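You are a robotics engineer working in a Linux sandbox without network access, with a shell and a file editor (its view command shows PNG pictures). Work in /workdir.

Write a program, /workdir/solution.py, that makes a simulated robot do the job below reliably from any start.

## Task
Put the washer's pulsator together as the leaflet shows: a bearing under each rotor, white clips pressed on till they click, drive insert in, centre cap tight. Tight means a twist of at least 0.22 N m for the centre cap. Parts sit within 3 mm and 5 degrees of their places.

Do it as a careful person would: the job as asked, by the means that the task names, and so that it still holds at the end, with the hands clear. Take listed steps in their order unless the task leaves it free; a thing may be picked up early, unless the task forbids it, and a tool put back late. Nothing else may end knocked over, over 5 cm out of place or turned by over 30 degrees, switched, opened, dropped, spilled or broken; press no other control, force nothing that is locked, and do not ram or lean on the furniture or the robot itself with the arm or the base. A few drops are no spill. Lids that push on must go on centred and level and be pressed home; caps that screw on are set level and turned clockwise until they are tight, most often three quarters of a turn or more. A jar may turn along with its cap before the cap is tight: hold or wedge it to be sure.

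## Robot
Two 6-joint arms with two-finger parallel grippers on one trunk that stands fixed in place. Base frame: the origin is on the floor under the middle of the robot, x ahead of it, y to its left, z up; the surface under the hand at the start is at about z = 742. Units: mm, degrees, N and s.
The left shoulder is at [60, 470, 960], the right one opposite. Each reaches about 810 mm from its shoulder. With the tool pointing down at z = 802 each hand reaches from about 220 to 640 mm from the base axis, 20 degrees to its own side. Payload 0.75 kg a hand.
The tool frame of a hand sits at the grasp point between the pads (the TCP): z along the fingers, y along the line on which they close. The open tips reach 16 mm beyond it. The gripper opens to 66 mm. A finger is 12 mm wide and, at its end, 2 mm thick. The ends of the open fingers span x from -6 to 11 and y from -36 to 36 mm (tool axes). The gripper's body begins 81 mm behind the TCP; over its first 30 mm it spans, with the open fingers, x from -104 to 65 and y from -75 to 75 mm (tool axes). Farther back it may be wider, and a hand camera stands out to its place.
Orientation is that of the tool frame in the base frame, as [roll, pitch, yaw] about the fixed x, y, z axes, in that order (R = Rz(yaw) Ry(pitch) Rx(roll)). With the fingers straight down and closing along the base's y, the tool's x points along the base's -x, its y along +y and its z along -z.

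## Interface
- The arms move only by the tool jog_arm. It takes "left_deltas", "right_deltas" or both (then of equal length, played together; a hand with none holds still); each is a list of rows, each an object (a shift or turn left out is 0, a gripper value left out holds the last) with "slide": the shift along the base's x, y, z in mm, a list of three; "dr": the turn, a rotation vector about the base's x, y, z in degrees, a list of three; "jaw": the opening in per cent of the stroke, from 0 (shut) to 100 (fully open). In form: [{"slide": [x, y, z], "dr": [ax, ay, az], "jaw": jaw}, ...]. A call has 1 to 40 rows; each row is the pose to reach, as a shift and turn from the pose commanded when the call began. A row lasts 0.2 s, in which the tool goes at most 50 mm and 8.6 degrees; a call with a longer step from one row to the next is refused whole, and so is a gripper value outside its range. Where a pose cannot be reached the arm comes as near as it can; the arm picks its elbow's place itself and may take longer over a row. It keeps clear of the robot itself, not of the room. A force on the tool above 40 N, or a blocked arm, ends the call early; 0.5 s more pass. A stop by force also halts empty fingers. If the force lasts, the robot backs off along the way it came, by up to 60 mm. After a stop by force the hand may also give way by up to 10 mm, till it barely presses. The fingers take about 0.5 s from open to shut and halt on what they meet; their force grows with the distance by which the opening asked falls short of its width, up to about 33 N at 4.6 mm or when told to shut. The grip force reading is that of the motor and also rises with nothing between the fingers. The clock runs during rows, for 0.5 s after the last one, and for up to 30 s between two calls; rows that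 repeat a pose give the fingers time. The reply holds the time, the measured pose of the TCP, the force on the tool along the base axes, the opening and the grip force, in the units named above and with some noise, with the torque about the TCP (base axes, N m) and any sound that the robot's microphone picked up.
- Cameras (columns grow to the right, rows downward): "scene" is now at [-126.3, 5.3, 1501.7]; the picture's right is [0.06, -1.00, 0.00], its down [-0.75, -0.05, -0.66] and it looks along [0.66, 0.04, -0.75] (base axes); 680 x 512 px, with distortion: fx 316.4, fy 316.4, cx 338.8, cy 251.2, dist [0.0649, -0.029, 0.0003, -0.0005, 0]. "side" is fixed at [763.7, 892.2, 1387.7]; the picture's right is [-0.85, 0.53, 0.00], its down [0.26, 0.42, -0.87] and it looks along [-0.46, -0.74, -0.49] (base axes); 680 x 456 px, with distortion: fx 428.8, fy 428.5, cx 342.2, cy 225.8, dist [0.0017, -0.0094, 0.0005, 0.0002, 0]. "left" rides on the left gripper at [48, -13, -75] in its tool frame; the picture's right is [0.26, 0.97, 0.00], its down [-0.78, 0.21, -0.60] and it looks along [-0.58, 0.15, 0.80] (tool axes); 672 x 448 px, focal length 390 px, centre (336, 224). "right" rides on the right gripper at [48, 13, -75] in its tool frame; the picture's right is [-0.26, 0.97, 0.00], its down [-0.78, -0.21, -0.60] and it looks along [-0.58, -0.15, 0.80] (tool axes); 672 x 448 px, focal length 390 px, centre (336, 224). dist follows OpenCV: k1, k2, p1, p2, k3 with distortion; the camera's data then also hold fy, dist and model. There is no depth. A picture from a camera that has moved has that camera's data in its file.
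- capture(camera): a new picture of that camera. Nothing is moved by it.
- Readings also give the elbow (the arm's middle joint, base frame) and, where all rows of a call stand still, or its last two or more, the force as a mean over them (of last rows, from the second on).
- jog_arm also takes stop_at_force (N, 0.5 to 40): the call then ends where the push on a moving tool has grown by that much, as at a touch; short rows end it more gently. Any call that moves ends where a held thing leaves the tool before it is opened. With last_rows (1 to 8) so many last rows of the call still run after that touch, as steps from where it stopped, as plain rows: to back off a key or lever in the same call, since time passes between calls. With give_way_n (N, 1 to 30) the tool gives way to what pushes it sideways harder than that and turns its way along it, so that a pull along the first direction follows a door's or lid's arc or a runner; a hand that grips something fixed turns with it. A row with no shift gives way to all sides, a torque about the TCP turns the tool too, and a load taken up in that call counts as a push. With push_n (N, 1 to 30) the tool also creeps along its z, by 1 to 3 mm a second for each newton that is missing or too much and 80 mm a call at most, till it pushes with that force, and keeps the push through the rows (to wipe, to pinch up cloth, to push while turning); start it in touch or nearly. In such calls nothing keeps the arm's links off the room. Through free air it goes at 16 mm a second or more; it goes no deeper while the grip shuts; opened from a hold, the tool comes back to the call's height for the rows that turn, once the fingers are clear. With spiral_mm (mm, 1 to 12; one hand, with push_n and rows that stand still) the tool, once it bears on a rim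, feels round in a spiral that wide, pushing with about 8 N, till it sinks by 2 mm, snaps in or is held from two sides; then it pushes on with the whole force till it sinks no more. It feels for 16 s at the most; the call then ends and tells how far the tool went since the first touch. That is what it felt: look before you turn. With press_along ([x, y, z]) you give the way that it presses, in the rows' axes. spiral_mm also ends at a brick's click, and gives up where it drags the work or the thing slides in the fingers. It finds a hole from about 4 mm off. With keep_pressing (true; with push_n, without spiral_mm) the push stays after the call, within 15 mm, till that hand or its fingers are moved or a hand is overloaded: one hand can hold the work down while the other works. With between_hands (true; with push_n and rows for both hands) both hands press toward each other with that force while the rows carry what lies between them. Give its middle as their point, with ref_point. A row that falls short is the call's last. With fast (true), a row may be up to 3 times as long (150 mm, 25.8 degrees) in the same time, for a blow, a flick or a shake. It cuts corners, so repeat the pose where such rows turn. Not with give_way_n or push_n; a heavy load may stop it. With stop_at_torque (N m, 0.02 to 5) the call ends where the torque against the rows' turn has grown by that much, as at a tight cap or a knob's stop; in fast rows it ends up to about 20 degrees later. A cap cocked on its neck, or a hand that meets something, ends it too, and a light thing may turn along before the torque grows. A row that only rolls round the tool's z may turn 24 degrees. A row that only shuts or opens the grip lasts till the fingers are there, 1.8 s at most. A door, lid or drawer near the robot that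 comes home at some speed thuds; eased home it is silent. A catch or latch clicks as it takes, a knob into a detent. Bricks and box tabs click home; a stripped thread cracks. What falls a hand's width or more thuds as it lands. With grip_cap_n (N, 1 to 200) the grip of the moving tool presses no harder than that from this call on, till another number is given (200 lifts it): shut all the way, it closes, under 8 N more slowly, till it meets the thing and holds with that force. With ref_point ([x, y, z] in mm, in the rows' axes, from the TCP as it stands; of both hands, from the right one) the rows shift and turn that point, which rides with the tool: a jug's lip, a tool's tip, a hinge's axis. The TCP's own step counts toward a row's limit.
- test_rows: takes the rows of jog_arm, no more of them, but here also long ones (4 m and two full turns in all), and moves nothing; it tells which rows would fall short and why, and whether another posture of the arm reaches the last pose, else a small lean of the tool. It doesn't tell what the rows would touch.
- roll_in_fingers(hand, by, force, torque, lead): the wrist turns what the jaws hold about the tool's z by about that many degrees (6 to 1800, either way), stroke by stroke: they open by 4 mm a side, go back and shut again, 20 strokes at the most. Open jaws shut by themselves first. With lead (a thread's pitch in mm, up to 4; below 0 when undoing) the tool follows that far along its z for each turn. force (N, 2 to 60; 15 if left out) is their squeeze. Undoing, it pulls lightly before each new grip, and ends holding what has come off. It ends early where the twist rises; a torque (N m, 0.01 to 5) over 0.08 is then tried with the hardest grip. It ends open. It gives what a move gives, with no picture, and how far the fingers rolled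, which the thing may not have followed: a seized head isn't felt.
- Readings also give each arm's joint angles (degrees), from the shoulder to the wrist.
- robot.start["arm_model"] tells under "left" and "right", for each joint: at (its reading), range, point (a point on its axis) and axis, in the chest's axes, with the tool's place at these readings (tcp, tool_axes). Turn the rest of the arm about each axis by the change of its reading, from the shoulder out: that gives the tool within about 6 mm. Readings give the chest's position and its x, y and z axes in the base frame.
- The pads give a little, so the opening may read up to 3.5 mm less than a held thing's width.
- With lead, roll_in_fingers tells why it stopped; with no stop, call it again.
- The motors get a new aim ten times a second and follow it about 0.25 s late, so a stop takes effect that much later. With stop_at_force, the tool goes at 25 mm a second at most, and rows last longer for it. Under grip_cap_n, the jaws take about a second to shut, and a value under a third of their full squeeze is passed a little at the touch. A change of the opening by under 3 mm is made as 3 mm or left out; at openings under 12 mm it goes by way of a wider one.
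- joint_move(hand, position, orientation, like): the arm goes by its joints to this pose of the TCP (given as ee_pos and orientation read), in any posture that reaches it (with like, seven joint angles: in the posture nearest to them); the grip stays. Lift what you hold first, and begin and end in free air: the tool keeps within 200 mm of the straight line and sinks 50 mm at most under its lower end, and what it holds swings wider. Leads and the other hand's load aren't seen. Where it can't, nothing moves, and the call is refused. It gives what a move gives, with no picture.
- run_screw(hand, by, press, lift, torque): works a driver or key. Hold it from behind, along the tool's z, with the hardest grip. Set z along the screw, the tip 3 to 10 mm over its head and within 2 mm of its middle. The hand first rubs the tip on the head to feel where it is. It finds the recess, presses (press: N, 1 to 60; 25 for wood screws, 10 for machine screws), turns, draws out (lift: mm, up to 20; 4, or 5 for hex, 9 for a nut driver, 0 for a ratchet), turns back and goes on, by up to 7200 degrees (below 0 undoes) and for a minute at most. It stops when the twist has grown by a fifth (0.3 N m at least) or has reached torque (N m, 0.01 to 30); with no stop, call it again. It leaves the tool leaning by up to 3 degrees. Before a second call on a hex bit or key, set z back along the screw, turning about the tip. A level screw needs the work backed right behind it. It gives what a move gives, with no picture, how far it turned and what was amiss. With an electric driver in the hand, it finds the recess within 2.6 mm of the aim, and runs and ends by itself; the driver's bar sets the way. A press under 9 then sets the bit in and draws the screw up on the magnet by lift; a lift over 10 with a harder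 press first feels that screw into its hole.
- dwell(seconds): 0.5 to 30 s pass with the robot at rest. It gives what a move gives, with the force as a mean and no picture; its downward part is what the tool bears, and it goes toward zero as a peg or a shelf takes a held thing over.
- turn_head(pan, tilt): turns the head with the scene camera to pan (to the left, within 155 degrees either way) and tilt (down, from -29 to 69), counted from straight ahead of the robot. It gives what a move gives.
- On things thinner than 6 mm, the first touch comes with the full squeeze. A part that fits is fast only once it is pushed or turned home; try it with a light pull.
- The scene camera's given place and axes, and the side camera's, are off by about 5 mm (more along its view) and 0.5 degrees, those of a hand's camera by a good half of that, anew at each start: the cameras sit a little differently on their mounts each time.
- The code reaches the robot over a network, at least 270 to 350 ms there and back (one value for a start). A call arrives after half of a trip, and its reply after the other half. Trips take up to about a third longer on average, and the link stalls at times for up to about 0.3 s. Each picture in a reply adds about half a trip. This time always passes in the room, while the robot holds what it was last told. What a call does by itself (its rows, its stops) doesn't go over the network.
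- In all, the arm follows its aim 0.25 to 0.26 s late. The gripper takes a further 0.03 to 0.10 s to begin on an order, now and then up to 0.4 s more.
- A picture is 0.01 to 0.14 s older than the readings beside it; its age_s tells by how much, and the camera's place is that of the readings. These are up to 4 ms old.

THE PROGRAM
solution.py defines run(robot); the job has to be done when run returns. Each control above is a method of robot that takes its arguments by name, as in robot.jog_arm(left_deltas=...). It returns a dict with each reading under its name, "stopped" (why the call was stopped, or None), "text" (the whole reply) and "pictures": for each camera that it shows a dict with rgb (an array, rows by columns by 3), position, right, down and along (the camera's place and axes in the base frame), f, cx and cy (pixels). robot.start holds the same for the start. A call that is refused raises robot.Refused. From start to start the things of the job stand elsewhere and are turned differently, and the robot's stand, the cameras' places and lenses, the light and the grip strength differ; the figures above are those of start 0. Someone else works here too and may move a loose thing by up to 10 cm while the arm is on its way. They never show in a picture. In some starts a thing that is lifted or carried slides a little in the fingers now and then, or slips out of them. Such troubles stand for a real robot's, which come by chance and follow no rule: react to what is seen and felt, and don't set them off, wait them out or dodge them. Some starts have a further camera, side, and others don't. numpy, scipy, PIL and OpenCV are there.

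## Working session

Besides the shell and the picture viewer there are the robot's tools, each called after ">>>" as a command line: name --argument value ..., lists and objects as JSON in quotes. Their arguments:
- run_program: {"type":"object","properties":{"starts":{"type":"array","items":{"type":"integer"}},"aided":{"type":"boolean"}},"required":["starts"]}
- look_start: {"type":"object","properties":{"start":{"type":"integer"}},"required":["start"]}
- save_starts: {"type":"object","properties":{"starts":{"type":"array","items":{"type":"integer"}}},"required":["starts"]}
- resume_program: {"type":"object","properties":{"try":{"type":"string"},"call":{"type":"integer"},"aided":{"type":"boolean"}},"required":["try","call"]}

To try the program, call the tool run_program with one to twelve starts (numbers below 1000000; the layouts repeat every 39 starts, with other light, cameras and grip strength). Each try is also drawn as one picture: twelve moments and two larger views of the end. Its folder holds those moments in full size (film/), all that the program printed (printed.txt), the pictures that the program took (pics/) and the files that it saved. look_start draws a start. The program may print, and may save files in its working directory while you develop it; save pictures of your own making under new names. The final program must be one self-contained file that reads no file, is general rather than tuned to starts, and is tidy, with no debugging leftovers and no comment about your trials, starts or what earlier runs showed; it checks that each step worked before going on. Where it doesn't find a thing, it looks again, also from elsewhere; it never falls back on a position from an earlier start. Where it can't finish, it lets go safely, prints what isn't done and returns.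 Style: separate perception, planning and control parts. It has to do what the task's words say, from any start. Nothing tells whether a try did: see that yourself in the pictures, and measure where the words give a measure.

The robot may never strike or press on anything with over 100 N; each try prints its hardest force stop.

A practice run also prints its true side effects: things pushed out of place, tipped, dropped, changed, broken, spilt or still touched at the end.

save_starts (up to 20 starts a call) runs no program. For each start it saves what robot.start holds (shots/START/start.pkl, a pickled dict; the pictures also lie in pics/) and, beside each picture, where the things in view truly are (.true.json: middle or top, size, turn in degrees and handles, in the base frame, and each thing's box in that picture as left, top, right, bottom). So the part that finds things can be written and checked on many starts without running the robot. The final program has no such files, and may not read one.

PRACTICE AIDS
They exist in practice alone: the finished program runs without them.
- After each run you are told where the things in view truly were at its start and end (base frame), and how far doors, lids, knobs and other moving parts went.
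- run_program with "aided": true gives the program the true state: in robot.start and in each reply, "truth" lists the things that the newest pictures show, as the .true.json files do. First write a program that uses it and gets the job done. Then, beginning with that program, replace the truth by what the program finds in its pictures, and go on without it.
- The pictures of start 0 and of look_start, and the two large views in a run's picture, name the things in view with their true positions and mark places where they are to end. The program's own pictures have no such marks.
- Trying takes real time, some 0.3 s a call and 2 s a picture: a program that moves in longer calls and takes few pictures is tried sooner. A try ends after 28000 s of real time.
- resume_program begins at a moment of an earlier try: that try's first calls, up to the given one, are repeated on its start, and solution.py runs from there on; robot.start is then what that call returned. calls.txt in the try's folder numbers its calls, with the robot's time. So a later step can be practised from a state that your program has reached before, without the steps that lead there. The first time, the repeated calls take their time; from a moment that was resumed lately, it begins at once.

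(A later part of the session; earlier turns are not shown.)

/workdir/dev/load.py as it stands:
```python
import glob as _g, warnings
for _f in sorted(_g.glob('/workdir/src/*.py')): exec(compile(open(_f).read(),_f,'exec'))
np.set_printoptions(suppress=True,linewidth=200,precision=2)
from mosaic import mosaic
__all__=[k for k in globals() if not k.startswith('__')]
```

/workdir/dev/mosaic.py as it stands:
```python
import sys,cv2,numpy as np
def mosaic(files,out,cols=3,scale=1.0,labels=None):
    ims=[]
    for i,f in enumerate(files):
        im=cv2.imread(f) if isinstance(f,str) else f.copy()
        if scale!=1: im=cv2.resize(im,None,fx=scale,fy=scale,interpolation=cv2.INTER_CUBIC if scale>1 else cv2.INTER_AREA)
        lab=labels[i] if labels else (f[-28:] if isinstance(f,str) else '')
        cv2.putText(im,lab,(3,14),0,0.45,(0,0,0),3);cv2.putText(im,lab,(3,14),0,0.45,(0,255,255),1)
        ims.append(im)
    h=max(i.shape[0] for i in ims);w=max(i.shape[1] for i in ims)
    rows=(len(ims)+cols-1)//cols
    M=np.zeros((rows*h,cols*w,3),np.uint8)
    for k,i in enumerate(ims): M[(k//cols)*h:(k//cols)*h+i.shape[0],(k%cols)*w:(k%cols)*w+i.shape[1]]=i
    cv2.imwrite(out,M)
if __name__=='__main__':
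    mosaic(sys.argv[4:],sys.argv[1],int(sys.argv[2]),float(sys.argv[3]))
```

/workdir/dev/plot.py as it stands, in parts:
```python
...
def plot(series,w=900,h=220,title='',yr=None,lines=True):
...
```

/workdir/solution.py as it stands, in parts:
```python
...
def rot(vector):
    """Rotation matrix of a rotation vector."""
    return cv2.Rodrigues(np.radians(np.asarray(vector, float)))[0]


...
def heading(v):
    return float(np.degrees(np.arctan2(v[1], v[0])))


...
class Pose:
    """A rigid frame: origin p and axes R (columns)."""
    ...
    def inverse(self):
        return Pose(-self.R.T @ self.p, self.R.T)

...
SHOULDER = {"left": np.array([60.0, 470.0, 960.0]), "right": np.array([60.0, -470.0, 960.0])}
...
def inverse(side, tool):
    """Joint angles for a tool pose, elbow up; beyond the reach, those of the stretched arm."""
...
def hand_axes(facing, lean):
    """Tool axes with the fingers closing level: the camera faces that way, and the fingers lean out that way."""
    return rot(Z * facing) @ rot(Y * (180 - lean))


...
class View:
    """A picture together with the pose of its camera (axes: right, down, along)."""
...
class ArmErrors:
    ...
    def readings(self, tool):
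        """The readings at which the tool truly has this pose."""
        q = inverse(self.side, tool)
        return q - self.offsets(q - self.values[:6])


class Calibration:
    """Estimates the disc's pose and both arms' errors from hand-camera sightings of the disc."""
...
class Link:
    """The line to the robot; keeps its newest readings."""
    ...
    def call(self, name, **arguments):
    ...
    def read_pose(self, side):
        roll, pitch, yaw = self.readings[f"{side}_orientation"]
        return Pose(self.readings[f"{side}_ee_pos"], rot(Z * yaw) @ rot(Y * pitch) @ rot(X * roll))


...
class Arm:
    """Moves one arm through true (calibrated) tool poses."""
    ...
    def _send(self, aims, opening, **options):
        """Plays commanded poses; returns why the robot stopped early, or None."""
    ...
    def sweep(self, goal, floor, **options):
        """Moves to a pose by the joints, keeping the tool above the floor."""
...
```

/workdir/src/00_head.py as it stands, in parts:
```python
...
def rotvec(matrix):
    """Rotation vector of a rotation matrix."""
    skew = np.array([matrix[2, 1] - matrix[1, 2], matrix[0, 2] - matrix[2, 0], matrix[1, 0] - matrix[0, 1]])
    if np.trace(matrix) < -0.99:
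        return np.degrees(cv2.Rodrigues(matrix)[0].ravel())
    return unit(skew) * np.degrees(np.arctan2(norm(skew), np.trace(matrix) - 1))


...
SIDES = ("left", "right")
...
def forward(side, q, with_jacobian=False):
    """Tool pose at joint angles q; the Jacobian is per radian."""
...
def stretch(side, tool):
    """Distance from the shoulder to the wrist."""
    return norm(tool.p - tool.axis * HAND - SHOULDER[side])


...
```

View /workdir/tmp/p.png

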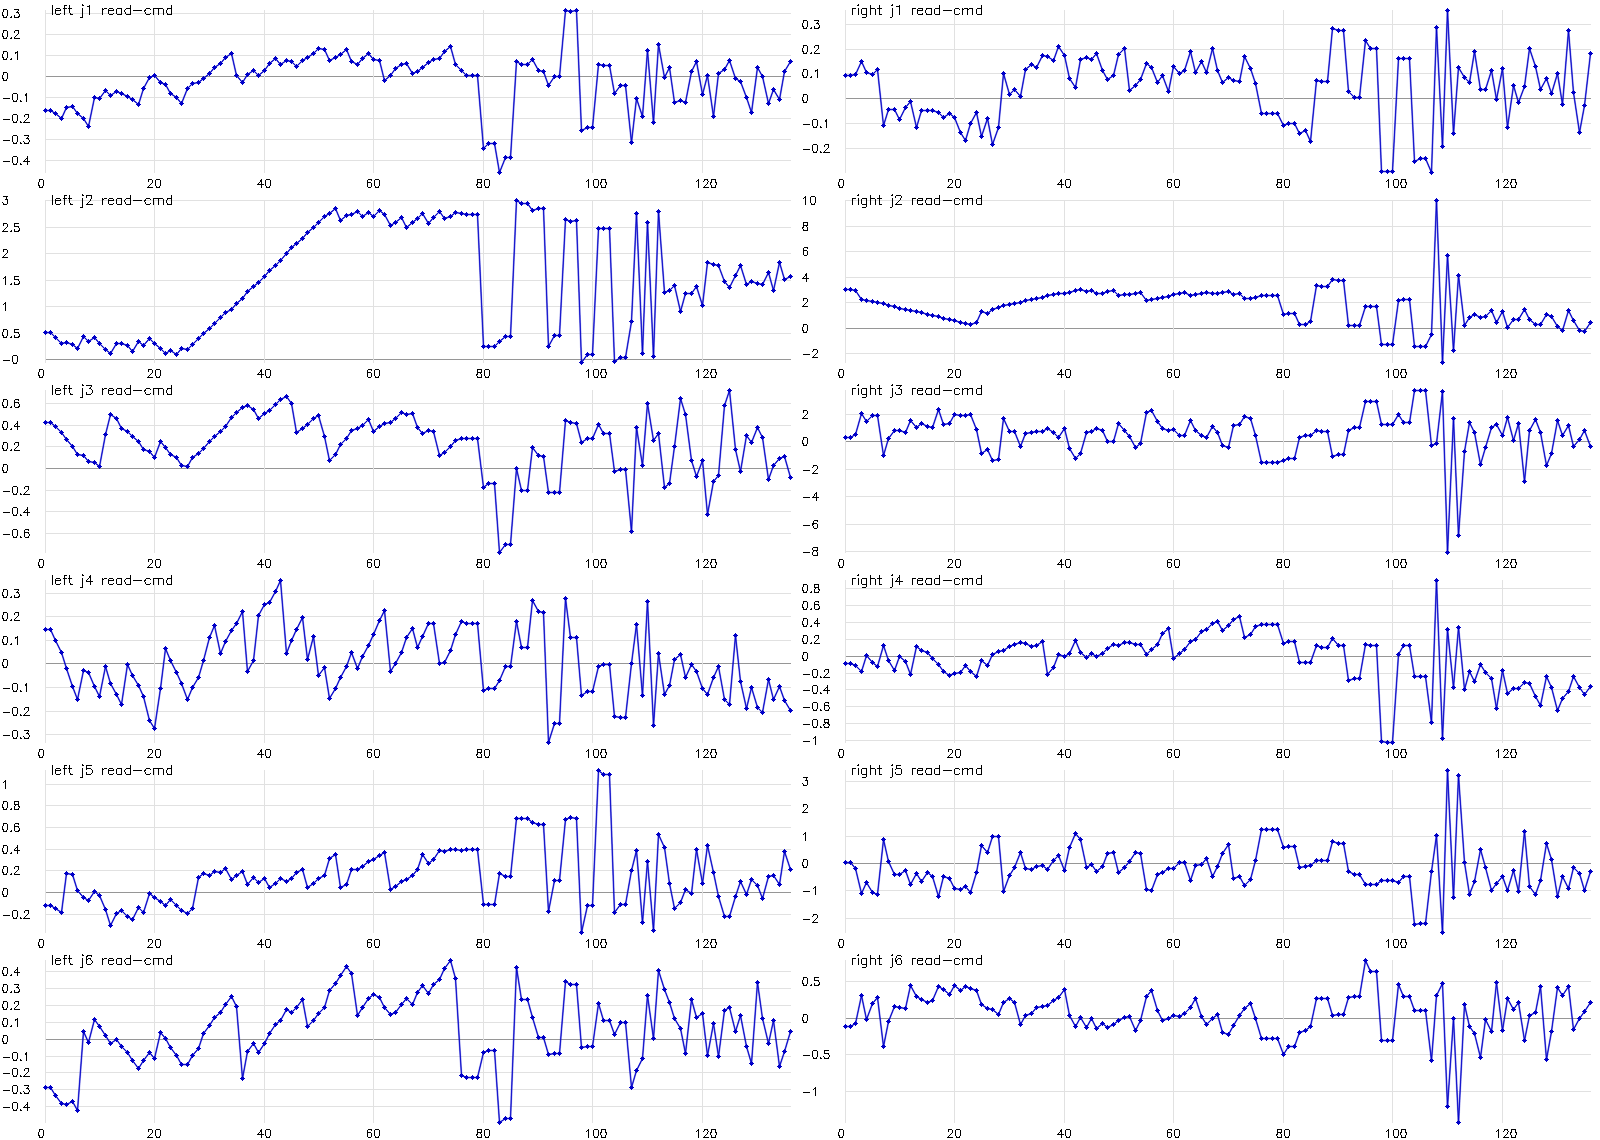

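```bash
cd /workdir/dev && python -c "
from load import *
from plot import plot
import pickle
L=pickle.load(open('../runs/008_start21/log.pkl','rb'))
ims=[]
for j in range(6):
  for s in SIDES:
    l=[x for x in L if x[0]==s][:80]; n=np.arange(len(l))
    ims.append(plot([(n,[x[4][j] for x in l]),(n,[x[3][j] for x in l])],w=800,h=190,title=f'{s} j{j+1} read, cmd'))
mosaic(ims,'../tmp/p.png',2)
for s in SIDES:
    l=[x for x in L if x[0]==s][:80]
    print(l[0][7],stretch(s,forward(s,l[0][7])))
    for x in l[52:80]:
        a=forward(s,x[7]+x[3]); b=forward(s,x[7]+x[4]); print(x[2],b.p-a.p,rotvec(b.R@a.R.T),x[5],x[6])
"
```

```text
[-27.65  28.76  83.61  -0.    67.63   0.35] 489.0317372114001
69.5 [ -5.7    4.28 -24.17] [ 1.75  2.94 -0.28] [ 0.1  0.2 -3.8] [-0.04 -0.17 -0.02]
70.7 [ -5.     3.55 -22.15] [1.51 2.61 0.18] [ 4.6 -1.9 -2.1] [0.08 0.09 0.03]
71.9 [ -5.39   4.12 -23.23] [1.6  2.78 0.15] [ 4.  -1.1 -1.5] [0.   0.01 0.  ]
73.1 [ -5.89   4.2  -24.3 ] [1.64 2.96 0.11] [ 0.1 -0.6 -2.7] [ 0.06  0.04 -0.06]
74.4 [ -5.18   3.86 -22.89] [1.52 2.62 0.05] [ 5.2 -1.8 -2.8] [ 0.08  0.18 -0.06]
75.6 [ -5.66   3.93 -23.27] [1.47 2.76 0.09] [ 3.5 -0.6 -1.4] [ 0.08  0.04 -0.03]
76.8 [ -5.95   4.5  -24.36] [1.6  2.9  0.04] [-0.2  0.3 -3.1] [ 0.03 -0.07 -0.02]
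78.1 [ -4.85   3.87 -23.04] [ 1.44  2.57 -0.06] [ 4.2 -1.3 -2.5] [ 0.1   0.06 -0.02]
79.3 [ -5.22   4.14 -24.02] [ 1.49  2.8  -0.03] [-0.9  0.4 -3.3] [-0.03 -0.2  -0.02]
80.5 [ -5.59   4.1  -24.02] [ 1.47  2.96 -0.05] [ 1.  -1.  -2.8] [ 0.01 -0.07 -0.06]
81.8 [ -4.88   3.86 -23.41] [ 1.4   2.71 -0.11] [ 4.  -1.6 -1. ] [ 0.12  0.13 -0.02]
83.0 [ -5.45   3.53 -23.8 ] [ 1.49  2.77 -0.16] [ 1.4  0.2 -3.1] [-0.03 -0.07  0.  ]
84.2 [ -5.52   3.99 -24.5 ] [ 1.61  2.91 -0.21] [-0.4  0.2 -4. ] [-0.06 -0.13  0.01]
85.4 [ -5.19   3.45 -23.5 ] [ 1.57  2.72 -0.24] [ 3.5 -1.9 -3. ] [ 0.05  0.12 -0.02]
86.7 [ -5.45   3.61 -24.41] [ 1.67  2.8  -0.26] [-0.4  0.4 -1.9] [-0.01 -0.04  0.  ]
87.9 [ -5.11   3.17 -24.61] [ 1.62  2.83 -0.24] [ 0.4  0.2 -3.6] [-0.05 -0.11  0.02]
89.1 [ -4.98   2.84 -24.41] [ 1.61  2.93 -0.28] [ 1.5 -1.3 -3.2] [-0.01 -0.08 -0.02]
90.4 [ -4.52   3.19 -22.82] [ 1.55  2.69 -0.32] [ 4.6 -1.5 -2.3] [ 0.05  0.14 -0.02]
91.6 [ -4.89   3.34 -23.63] [ 1.59  2.84 -0.06] [ 2.9 -0.6 -2.3] [ 0.11  0.11 -0.07]
92.8 [ -4.15   3.   -23.75] [1.52 2.83 0.07] [ 3.9 -1.4 -2.7] [ 0.07  0.04 -0.02]
94.1 [ -4.39   3.55 -24.45] [1.62 2.92 0.02] [ 1.9 -0.9 -3.3] [ 0.01 -0.09 -0.06]
95.3 [ -3.84   2.8  -23.48] [ 1.51  2.6  -0.02] [ 4.4 -2.1 -2.6] [ 0.05  0.14 -0.02]
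96.5 [ -4.2    3.06 -24.29] [ 1.56  2.74 -0.  ] [ 2.3 -0.6 -2.7] [-0.01 -0.02 -0.03]
97.8 [ -4.44   3.61 -25.41] [ 1.69  2.88 -0.04] [ 1.8 -1.2 -3.2] [ 0.   -0.07  0.  ]
99.0 [ -4.47   4.05 -26.14] [ 1.81  2.99 -0.09] [-0.7  1.2 -3.2] [-0.04 -0.15 -0.02]
100.2 [ -4.47   4.05 -26.14] [ 1.81  2.99 -0.09] [-0.41  0.46 -3.88] [-0.04 -0.17  0.  ]
101.4 [ -4.47   4.05 -26.14] [ 1.81  2.99 -0.09] [-0.17  0.74 -3.48] [-0.05 -0.16 -0.01]
102.7 [ -4.47   4.05 -26.14] [ 1.81  2.99 -0.09] [-0.01  0.12 -3.65] [-0.01 -0.14  0.01]
[  42.06   62.83   25.36  -18.11   67.56 -141.59] 601.0522919229828
330.9 [ -4.67  -1.53 -31.63] [-1.8   2.16  0.19] [ 8.2  8.6 -0.1] [-0.1   0.18 -0.02]
332.2 [ -5.23  -1.45 -33.23] [-1.85  2.34  0.16] [ 6.8  7.  -1. ] [0.   0.05 0.  ]
333.4 [ -5.49  -1.88 -35.34] [-2.1   2.52  0.34] [ 9.6 10.2 -1.7] [-0.07  0.1  -0.04]
334.6 [ -5.64  -1.88 -33.85] [-2.08  2.52  0.19] [-2.9 -2.4 -2.4] [ 0.16 -0.14  0.06]
335.9 [ -5.89  -1.79 -38.78] [-2.06  2.66  0.35] [11.3  9.9 -1. ] [-0.07  0.14 -0.09]
337.1 [ -6.33  -1.9  -40.39] [-2.11  2.83  0.32] [ 1.6  1.9 -2.7] [ 0.06 -0.03  0.04]
338.3 [ -5.39  -1.92 -35.61] [-2.01  2.65  0.23] [-2.5 -3.  -2.1] [ 0.11 -0.1   0.06]
339.5 [ -5.41  -1.91 -35.54] [-2.15  2.62  0.2 ] [ 9.7  7.7 -2. ] [-0.07  0.12 -0.04]
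340.8 [ -6.25  -1.9  -39.46] [-2.12  2.76  0.36] [-2.4 -1.7 -3.8] [ 0.12 -0.09  0.03]
342.0 [ -5.02  -2.32 -36.18] [-1.99  2.61  0.25] [-2.6 -2.4 -3.1] [ 0.09 -0.13  0.04]
343.2 [ -5.11  -3.08 -38.61] [-2.08  2.8   0.35] [11.4 10.8 -1.8] [-0.12  0.11 -0.04]
344.5 [ -5.22  -2.67 -36.75] [-1.97  2.77  0.25] [-2.2 -2.7 -3.5] [ 0.11 -0.15  0.07]
345.7 [ -4.97  -2.98 -38.16] [-2.16  2.74  0.22] [ 3.3  2.9 -0.7] [ 0.09 -0.02  0.02]
346.9 [ -5.5   -2.76 -39.79] [-2.18  2.86  0.29] [ 7.   7.2 -0.3] [-0.05  0.04 -0.04]
348.2 [ -4.69  -2.02 -33.44] [-1.85  2.61  0.23] [-4.4 -2.8 -3. ] [ 0.04 -0.14  0.02]
349.4 [ -4.81  -2.5  -38.76] [-2.28  2.66  0.32] [10.4 10.  -2. ] [-0.08  0.13 -0.03]
350.6 [ -5.42  -2.38 -39.2 ] [-2.31  2.82  0.24] [-2.3 -2.3 -3.1] [ 0.15 -0.11  0.06]
351.9 [ -5.14  -1.66 -39.74] [-2.22  2.75  0.36] [10.8 10.6 -1.5] [-0.07  0.16 -0.07]
353.1 [ -5.13  -2.02 -38.37] [-2.18  2.8   0.2 ] [-1.1 -2.2 -3. ] [ 0.1  -0.1   0.04]
354.3 [ -4.45  -1.3  -38.41] [-2.    2.67  0.23] [10.3  9.3 -0.6] [-0.1   0.09 -0.08]
355.5 [ -4.42  -2.04 -37.66] [-2.02  2.86  0.21] [-2.3 -1.8 -2.7] [ 0.08 -0.1   0.02]
356.9 [ -3.72  -1.61 -36.29] [-2.09  2.6   0.27] [10.3  8.1 -0.9] [-0.05  0.08 -0.05]
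358.1 [ -4.23  -1.67 -38.94] [-2.12  2.77  0.16] [-1.1 -2.2 -3.3] [ 0.11 -0.13  0.05]
359.4 [ -3.63  -0.84 -37.38] [-2.03  2.58  0.27] [10.8  8.2 -0.9] [-0.06  0.1  -0.03]
360.7 [ -3.4   -0.67 -33.44] [-1.88  2.37  0.2 ] [-3.7 -2.1 -2.9] [ 0.09 -0.1   0.06]
361.9 [ -3.6   -0.77 -34.53] [-2.    2.47  0.25] [ 8.93  8.37 -0.44] [-0.1   0.12 -0.08]
363.1 [ -3.6   -0.77 -34.53] [-2.    2.47  0.25] [ 9.04  8.52 -0.26] [-0.15  0.16 -0.06]
364.4 [ -3.6   -0.77 -34.53] [-2.    2.47  0.25] [ 9.17  8.67 -0.47] [-0.09  0.14 -0.05]
```

View /workdir/tmp/p.png

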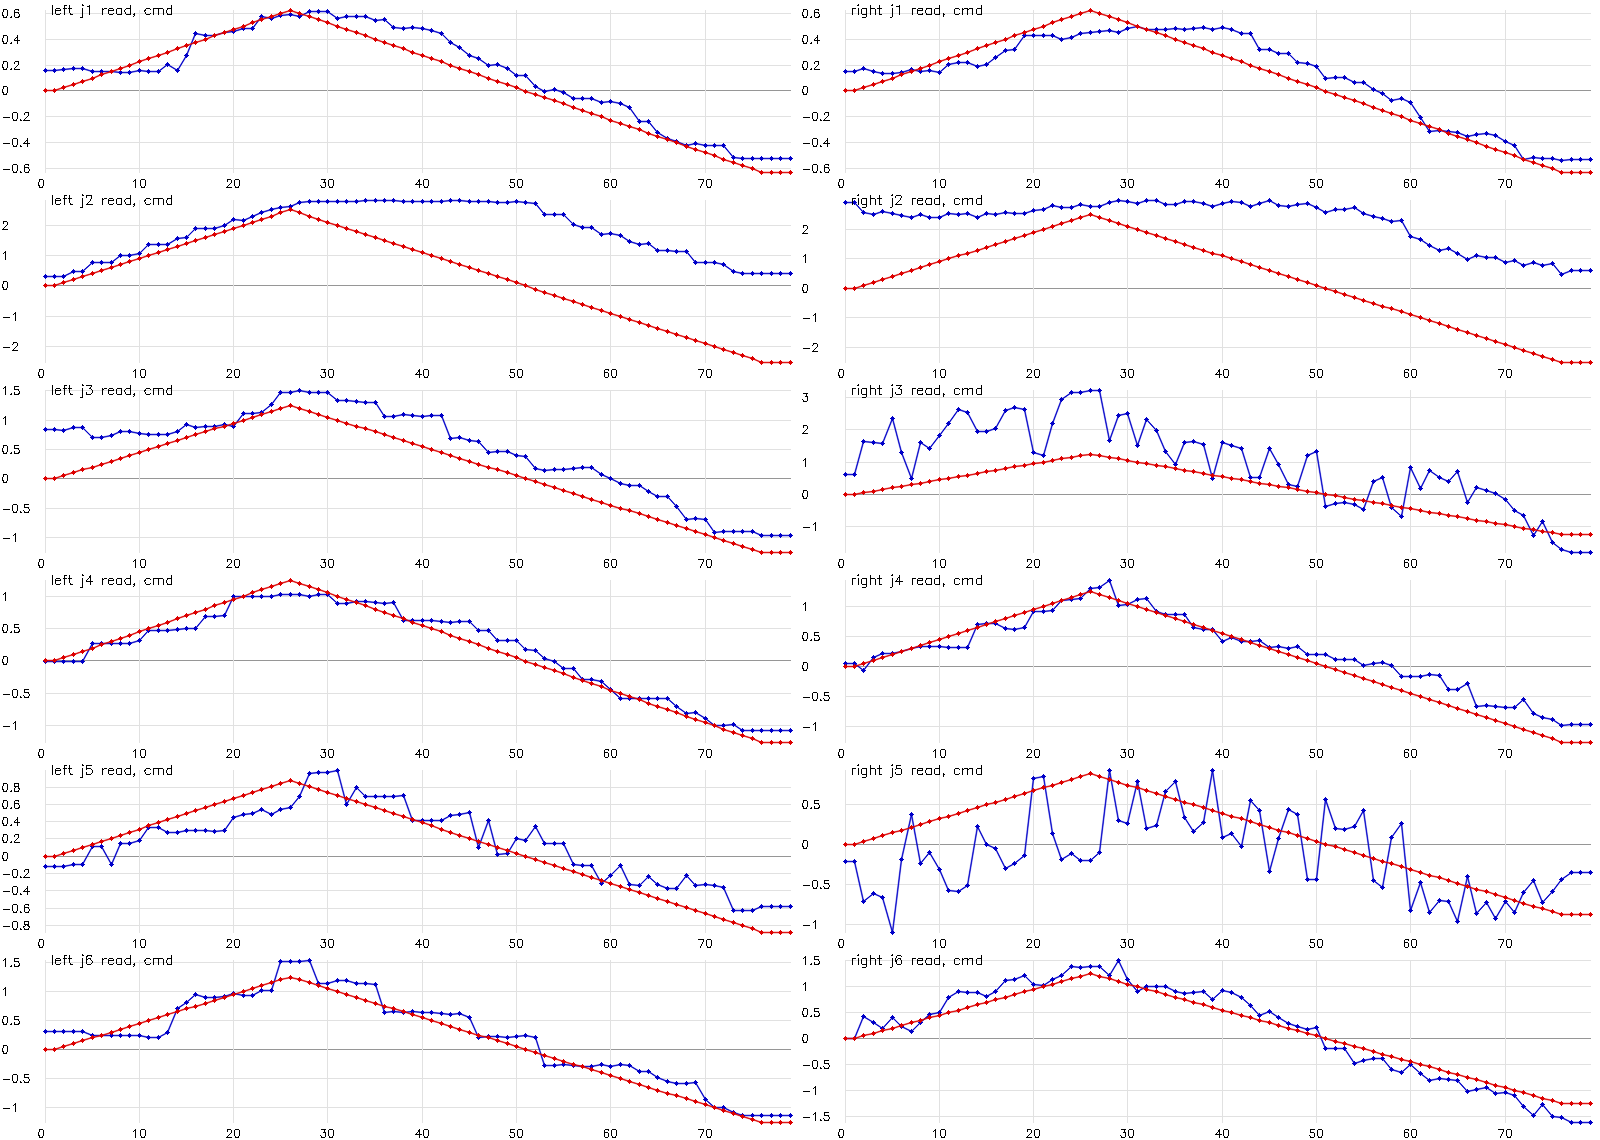

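```bash
cd /workdir && cat > dev/x5.py <<'EOF'
import pickle
def run(robot):
    link=Link(robot)
    cal=Calibration({s:link.read_pose(s).inverse()@View(robot.start['pictures'][s]).pose for s in SIDES})
    arms={s:Arm(link,s,cal) for s in SIDES}
    L=[]; out=open('log.txt','w'); rng=np.random.default_rng(1)
    def rpy(R): return [float(np.degrees(np.arctan2(R[2,1],R[2,2]))),float(np.degrees(-np.arcsin(R[2,0]))),heading(R[:,0])]
    park={s:Pose(SHOULDER[s]*[1,1.12,1]+[190,0,10],hand_axes(0,0)) for s in SIDES}
    for s in SIDES: arms[s].sweep(park[s],950)
    for s in SIDES:
        a=arms[s]; sg=1 if s=='right' else -1
        q0=np.array([55*sg,53,25.4,0,70,0.]); g=forward(s,q0)
        a.sweep(g,900,free=False)
        r=link.call('joint_move',hand=s,position=g.p.tolist(),orientation=rpy(g.R),like=link.readings[s+'_joint angles'])
        a.aim=g
        def go(tag,dqs,hold=1):
            a._send([forward(s,q0+d) for d in dqs]+[forward(s,q0+dqs[-1])]*hold,None)
            L.append((s,tag,link.readings['t'],np.array(dqs[-1])*np.ones(6),a.q-q0,a.force,a.torque,q0,np.sign(dqs[-1]-dqs[0])))
        e=np.eye(6)[0]/11.5; c=0
        if s=='right':
            for st in (0.002,0.02,0.1,0.3,1,3,10,30):
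                for i in range(12):
                    c+=st*(-1)**i; go(f'st{st}',[e*c])
            for i in range(12):
                go('rows0.1',[e*(c+0.1*(k+1)) for k in range(10)]); c+=1
        for n in range(16):
            while True:
                az=sg*rng.uniform(45,65); G=Pose(SHOULDER[s]+rot(Z*az)[:,0]*rng.uniform(220,720)+Z*rng.uniform(-50,-10),hand_axes(az+rng.uniform(-60,60),rng.uniform(-20,40)))
                q0=inverse(s,G)
                if stretch(s,G)<585 and 20<q0[4]<115: break
            a.sweep(G,900,free=False)
            d=rng.choice([-1,1],6)*np.array([1.5,3.5,2,2,2,2])
            go('pre',[-d]); go('way',[-d*x for x in np.linspace(1,0,9)],2)
            go('pre',[d]); go('way',[d*x for x in np.linspace(1,0,9)],2)
        a.sweep(park[s],950,free=False)
    pickle.dump(L,open('log.pkl','wb'))
EOF
cat src/*.py dev/x5.py > solution.py
```

```text
(no output)
```

>>> run_program --starts '[4,21,33,35]' --aided true

```text
start 4: the program ran to its end; ended at 542 s after 276 calls; force stops 0; side effects: none; picture: runs/009_start4/film.png
truly, at the start (base frame, mm): rotor bearing middle [440.0, 233.0, 762.0], turned -102.0 degrees; small rotor middle [683.0, 390.0, 765.0], turned -37.0 degrees; rotor bearing middle [528.0, 214.0, 762.0], turned -102.0 degrees; small rotor middle [552.0, 327.0, 765.0], turned -85.0 degrees; rotor bearing middle [616.0, 196.0, 762.0], turned -102.0 degrees; small rotor middle [635.0, 297.0, 765.0], turned 36.0 degrees; drive insert middle [264.0, -210.0, 756.0], turned -151.0 degrees; rotor clip middle [366.0, -229.0, 761.0], turned -142.0 degrees; rotor clip middle [400.0, -175.0, 761.0], turned -155.0 degrees; rotor clip middle [548.0, -272.0, 761.0], turned 113.0 degrees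; centre cap middle [459.0, -205.0, 770.0], turned 134.0 degrees; pulsator disc middle [494.0, 2.0, 787.0], turned -102.0 degrees; pulsator parts board middle [494.0, 2.0, 755.0], turned -102.0 degrees
truly, at the end (base frame, mm): rotor bearing middle [440.0, 233.0, 762.0], turned -102.0 degrees; small rotor middle [683.0, 390.0, 765.0], turned -37.0 degrees; rotor bearing middle [528.0, 214.0, 762.0], turned -102.0 degrees; small rotor middle [552.0, 327.0, 765.0], turned -85.0 degrees; rotor bearing middle [616.0, 196.0, 762.0], turned -102.0 degrees; small rotor middle [635.0, 297.0, 765.0], turned 36.0 degrees; drive insert middle [264.0, -210.0, 756.0], turned -151.0 degrees; rotor clip middle [366.0, -229.0, 761.0], turned -142.0 degrees; rotor clip middle [400.0, -175.0, 761.0], turned -155.0 degrees; rotor clip middle [548.0, -272.0, 761.0], turned 113.0 degrees; centre cap middle [459.0, -205.0, 770.0], turned 134.0 degrees

start 21: the program ran to its end; ended at 553 s after 276 calls; force stops 0; side effects: none; picture: runs/009_start21/film.png
truly, at the start (base frame, mm): rotor bearing middle [431.0, 264.0, 764.0], turned -102.0 degrees; small rotor middle [429.0, 473.0, 767.0], turned 162.0 degrees; rotor bearing middle [520.0, 246.0, 764.0], turned -102.0 degrees; small rotor middle [673.0, 283.0, 767.0], turned 167.0 degrees; rotor bearing middle [608.0, 228.0, 764.0], turned -102.0 degrees; small rotor middle [706.0, 407.0, 767.0], turned -119.0 degrees; drive insert middle [529.0, -246.0, 770.0], turned -79.0 degrees; rotor clip middle [256.0, -105.0, 751.0], turned -173.0 degrees; rotor clip middle [340.0, -207.0, 763.0], turned -107.0 degrees; rotor clip middle [595.0, -207.0, 763.0], turned 13.0 degrees; centre cap middle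 [381.0, -340.0, 772.0], turned -68.0 degrees; pulsator disc middle [486.0, 34.0, 790.0], turned -102.0 degrees; pulsator parts board middle [486.0, 34.0, 757.0], turned -102.0 degrees
truly, at the end (base frame, mm): rotor bearing middle [431.0, 264.0, 764.0], turned -102.0 degrees; small rotor middle [429.0, 473.0, 767.0], turned 162.0 degrees; rotor bearing middle [520.0, 246.0, 764.0], turned -102.0 degrees; small rotor middle [673.0, 283.0, 767.0], turned 167.0 degrees; rotor bearing middle [608.0, 228.0, 764.0], turned -102.0 degrees; small rotor middle [706.0, 407.0, 767.0], turned -119.0 degrees; drive insert middle [529.0, -246.0, 770.0], turned -79.0 degrees; rotor clip middle [256.0, -105.0, 751.0], turned -173.0 degrees; rotor clip middle [340.0, -207.0, 763.0], turned -107.0 degrees; rotor clip middle [595.0, -207.0, 763.0], turned 13.0 degrees; centre cap middle [381.0, -340.0, 772.0], turned -68.0 degrees

start 33: the program ran to its end; ended at 571 s after 276 calls; force stops 0; side effects: none; picture: runs/009_start33/film.png
truly, at the start (base frame, mm): rotor bearing middle [423.0, 184.0, 768.0], turned -102.0 degrees; small rotor middle [354.0, 212.0, 768.0], turned 170.0 degrees; rotor bearing middle [511.0, 165.0, 768.0], turned -102.0 degrees; small rotor middle [456.0, 393.0, 770.0], turned 75.0 degrees; rotor bearing middle [599.0, 147.0, 768.0], turned -102.0 degrees; small rotor middle [549.0, 294.0, 771.0], turned 156.0 degrees; drive insert middle [351.0, -228.0, 774.0], turned -73.0 degrees; rotor clip middle [417.0, -498.0, 755.0], turned -50.0 degrees; rotor clip middle [262.0, -208.0, 755.0], turned 137.0 degrees; rotor clip middle [614.0, -359.0, 755.0], turned 118.0 degrees; centre cap middle [263.0, -400.0, 776.0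], turned 174.0 degrees; pulsator disc middle [476.0, -47.0, 794.0], turned -102.0 degrees; pulsator parts board middle [476.0, -47.0, 761.0], turned -102.0 degrees; teal t-shirt middle [675.0, -455.0, 778.0], its own corners (two of the hem, then the upper outer ends) [[731.0, -451.0, 750.0], [706.0, -510.0, 750.0], [662.0, -555.0, 750.0], [634.0, -430.0, 749.0]], the middle of its top edge [668.0, -509.0, 776.0], 21% lying open; pulsator leaflet middle [778.0, -94.0, 881.0], turned -101.0 degrees
truly, at the end (base frame, mm): rotor bearing middle [423.0, 184.0, 768.0], turned -102.0 degrees; small rotor middle [354.0, 212.0, 768.0], turned 170.0 degrees; rotor bearing middle [511.0, 165.0, 768.0], turned -102.0 degrees; small rotor middle [456.0, 393.0, 770.0], turned 75.0 degrees; rotor bearing middle [599.0, 147.0, 768.0], turned -102.0 degrees; small rotor middle [549.0, 294.0, 771.0], turned 156.0 degrees; drive insert middle [351.0, -228.0, 774.0], turned -73.0 degrees; rotor clip middle [417.0, -498.0, 755.0], turned -50.0 degrees; rotor clip middle [262.0, -208.0, 755.0], turned 137.0 degrees; rotor clip middle [614.0, -359.0, 755.0], turned 118.0 degrees; centre cap middle [263.0, -400.0, 776.0], turned 174.0 degrees

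start 35: the program ran to its end; ended at 559 s after 276 calls; force stops 0; side effects: none; picture: runs/009_start35/film.png
truly, at the start (base frame, mm): rotor bearing middle [443.0, 302.0, 759.0], turned -95.0 degrees; small rotor middle [422.0, 393.0, 762.0], turned -166.0 degrees; rotor bearing middle [533.0, 294.0, 759.0], turned -95.0 degrees; small rotor middle [636.0, 497.0, 760.0], turned -2.0 degrees; rotor bearing middle [623.0, 286.0, 759.0], turned -95.0 degrees; small rotor middle [455.0, 476.0, 762.0], turned 72.0 degrees; drive insert middle [404.0, -168.0, 765.0], turned -96.0 degrees; rotor clip middle [442.0, -108.0, 758.0], turned -57.0 degrees; rotor clip middle [422.0, -309.0, 758.0], turned -75.0 degrees; rotor clip middle [315.0, -103.0, 746.0], turned -60.0 degrees; centre cap middle [464.0, -203.0, 767.0], turned 111.0 degrees; pulsator disc middle [523.0, 79.0, 784.0], turned -95.0 degrees; pulsator parts board middle [523.0, 79.0, 752.0], turned -95.0 degrees
truly, at the end (base frame, mm): rotor bearing middle [443.0, 302.0, 759.0], turned -95.0 degrees; small rotor middle [422.0, 393.0, 762.0], turned -166.0 degrees; rotor bearing middle [533.0, 294.0, 759.0], turned -95.0 degrees; small rotor middle [636.0, 497.0, 760.0], turned -2.0 degrees; rotor bearing middle [623.0, 286.0, 759.0], turned -95.0 degrees; small rotor middle [455.0, 476.0, 762.0], turned 72.0 degrees; drive insert middle [404.0, -168.0, 765.0], turned -96.0 degrees; rotor clip middle [442.0, -108.0, 758.0], turned -57.0 degrees; rotor clip middle [422.0, -309.0, 758.0], turned -75.0 degrees; rotor clip middle [315.0, -103.0, 746.0], turned -60.0 degrees; centre cap middle [464.0, -203.0, 767.0], turned 111.0 degrees
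```

```bash
cd /workdir/dev && cat > an5.py <<'EOF'
from load import *
from plot import plot
import pickle
ims=[[] for j in range(6)]
for n in (4,21,33,35):
    L=pickle.load(open(f'../runs/009_start{n}/log.pkl','rb'))
    for tag in dict.fromkeys(x[1] for x in L):
        if tag[:2] in('st','ro') and n<30: print(n,tag,np.array([x[4][2] for x in L if x[1]==tag]))
    for j in range(6):
        S=[]
        for s in SIDES:
            l=[x for x in L if x[0]==s and x[1]=='way']
            def ld(q):
                t,J=forward(s,q,True); up,fo=np.sin(np.radians([q[1]+11.3,q[1]+q[2]])); ha=(rot(-Z*q[0])@t.axis)[0]
                return [0.65*up+.35*fo+.1*ha,0.65*up+.35*fo+.1*ha,.8*fo+.25*ha,-J[2,3]/200,-J[2,4]/200,t.R[2,1]][j]
            for w in (1,-1):
                S.append(([ld(x[7]) for x in l if x[8][j]==w],[x[4][j] for x in l if x[8][j]==w]))
        ims[j].append(plot(S,w=420,h=190,title=f'{n} j{j+1}',lines=False))
mosaic(sum(ims,[]),'../tmp/p.png',4)
EOF
python an5.py
```

```text
4 st0.002 [-0.18 -0.18 -0.18 -0.18 -0.18 -0.18 -0.18 -0.17 -0.17 -0.17 -0.17 -0.17]
4 st0.02 [-0.17 -0.17 -0.17 -0.17 -0.17 -0.17 -0.17 -0.17 -0.17 -0.17 -0.17 -0.17]
4 st0.1 [-0.17 -0.17 -0.17 -0.17 -0.17 -0.17 -0.15 -0.15 -0.15 -0.16 -0.16 -0.16]
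4 st0.3 [-0.16 -0.16  0.25  0.04  0.04  0.04  0.04  0.65  0.65  0.65  0.38 -0.33]
4 st1 [-0.31 -0.45 -1.1  -1.1  -0.53 -0.53 -0.53 -0.53 -0.53 -0.53 -0.53 -0.53]
4 st3 [-0.52 -0.81 -0.4  -0.37 -0.3  -0.08 -0.03  0.35  0.29  0.35  0.29  0.48]
4 st10 [-0.06 -0.11  0.07  2.09  1.75  1.08  0.34 -0.2  -1.13 -0.38  0.35 -1.41]
4 st30 [-1.41 -0.51  0.05 -1.74 -1.28 -1.54  2.87  2.11  1.61  2.48  1.36 -2.82]
4 rows0.1 [-1.7  -1.7  -0.12  0.64  0.65  0.56  0.45  0.59  1.32  1.36  1.15  0.2 ]
21 st0.002 [1.86 1.86 1.86 1.86 1.86 1.86 1.86 1.86 1.86 1.86 1.86 1.85]
21 st0.02 [1.85 1.85 1.85 1.85 1.85 1.85 1.85 1.85 1.85 1.85 1.85 1.85]
21 st0.1 [1.85 1.85 1.79 1.79 1.79 1.79 1.79 1.79 1.79 1.79 1.79 1.79]
21 st0.3 [1.79 1.79 1.79 1.79 1.79 1.79 1.79 1.79 1.79 1.79 1.79 1.79]
21 st1 [0.86 0.67 0.67 0.67 0.6  0.46 0.39 0.39 0.66 0.78 0.86 0.9 ]
21 st3 [-0.22  0.39  0.55  0.66  0.13  0.19  0.19  0.19  0.16  0.16  0.1   0.1 ]
21 st10 [-0.02  0.14  0.05  2.38  0.84  0.85  0.27 -0.4   0.47  1.22  1.51  0.59]
21 st30 [ 0.06  1.15 -0.13  1.16  0.58 -0.46  0.38  0.68  1.48  1.87  1.48  0.58]
21 rows0.1 [-0.19 -0.32 -1.02  0.27  0.24  0.29  0.23  0.24  0.27 -0.3   0.27  0.01]
```

View /workdir/tmp/p.png

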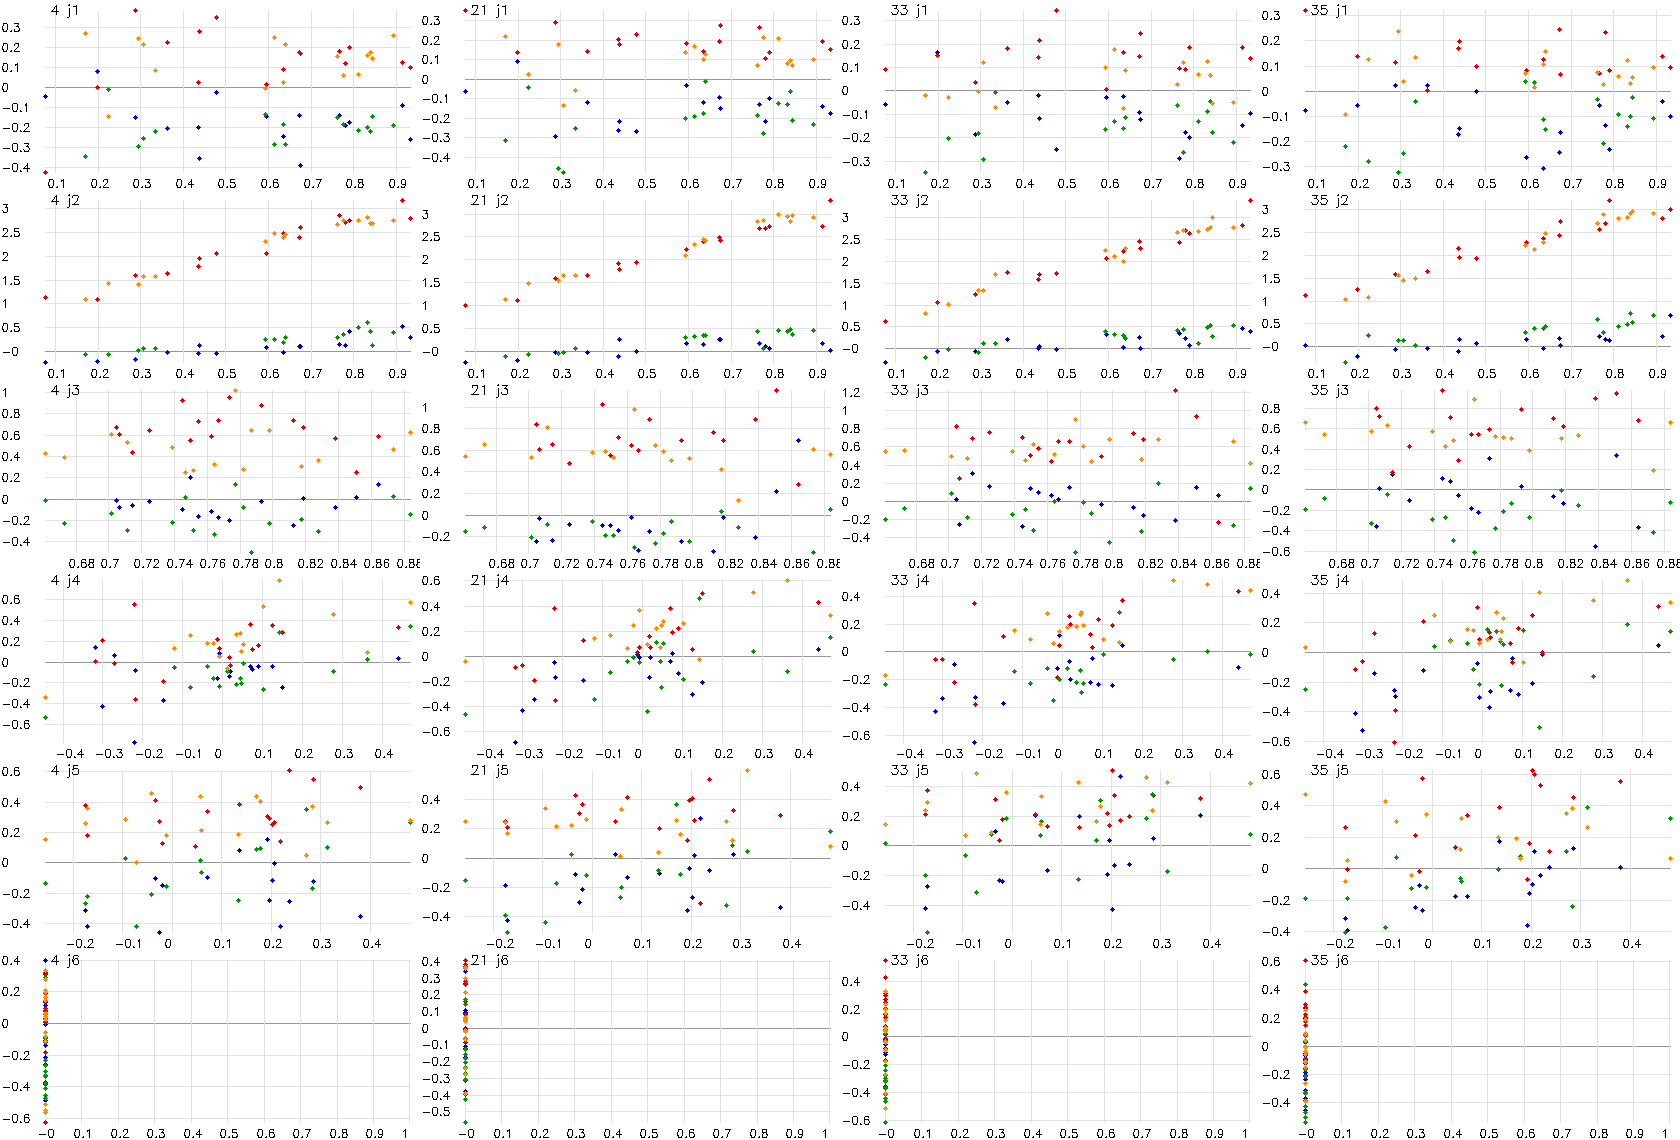

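```bash
cd /workdir/dev
python -c "
from load import *
import pickle
L=[x for n in (4,21,33,35) for x in pickle.load(open(f'../runs/009_start{n}/log.pkl','rb')) if x[1]=='way']
def loads(s,q):
    t,J=forward(s,q,True); up,fo=np.sin(np.radians([q[1]+11.3,q[1]+q[2]])); ha=(rot(-Z*q[0])@t.axis)[0]
    return up,fo,ha,-J[2,3]/200,-J[2,4]/200
F=np.array([loads(x[0],x[7]+x[4]) for x in L]); W=np.array([x[8] for x in L]); E=np.array([x[4] for x in L]); o=np.ones(len(L))
def fit(j,cols):
    A=np.column_stack(cols); c=np.linalg.lstsq(A,E[:,j],rcond=None)[0]; r=E[:,j]-A@c; print(j+1,c,r.std().round(3)); return r
R=[fit(0,[-W[:,0]]),
fit(1,[F[:,0],F[:,1],F[:,2],-W[:,1],-W[:,1]*F[:,0],-W[:,1]*F[:,1],-W[:,1]*F[:,2]]),
fit(2,[F[:,1],F[:,2],-W[:,2],-W[:,2]*F[:,1],-W[:,2]*F[:,2]]),
fit(3,[F[:,3],-W[:,3],-W[:,3]*abs(F[:,3])]),
fit(4,[o,F[:,4],-W[:,4],-W[:,4]*abs(F[:,4])]),
fit(5,[-W[:,5]])]
R=np.array(R).T
C=np.array([forward(x[0],x[7],True)[1]@r for x,r in zip(L,R)]); C[:,:3]*=np.pi/180; print(C.std(0))
l=F[:,0]*1.15+.65*F[:,1]+.15*F[:,2]; fit(1,[l,-W[:,1],-W[:,1]*l])
"; ls ../runs/005_start6/pics | head -40
```

```text
1 [0.14] 0.109
2 [1.01 0.83 0.18 0.47 0.58 0.33 0.  ] 0.144
3 [ 0.27  0.    0.31  0.07 -0.08] 0.2
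4 [0.6  0.13 0.08] 0.173
5 [ 0.07  0.33  0.19 -0.09] 0.18
6 [0.12] 0.221
[0.58 0.58 0.84 0.13 0.14 0.16]
2 [1.08 0.46 0.51] 0.164
000_left.json
000_left.png
000_right.json
000_right.png
000_scene.json
000_scene.png
000_side.json
000_side.png
004_left.json
004_left.png
006_left.json
006_left.png
008_left.json
008_left.png
011_left.json
011_left.png
013_left.json
013_left.png
016_left.json
016_left.png
018_left.json
018_left.png
021_left.json
021_left.png
023_left.json
023_left.png
026_left.json
026_left.png
028_left.json
028_left.png
030_left.json
030_left.png
033_left.json
033_left.png
035_left.json
035_left.png
037_left.json
037_left.png
040_left.json
040_left.png
```

```bash
cd /workdir && python dev/mosaic.py tmp/m.png 3 0.8 runs/005_start6/pics/0{04,11,16,18,23,28,30,35,37}_left.png
```

```text
(no output)
```

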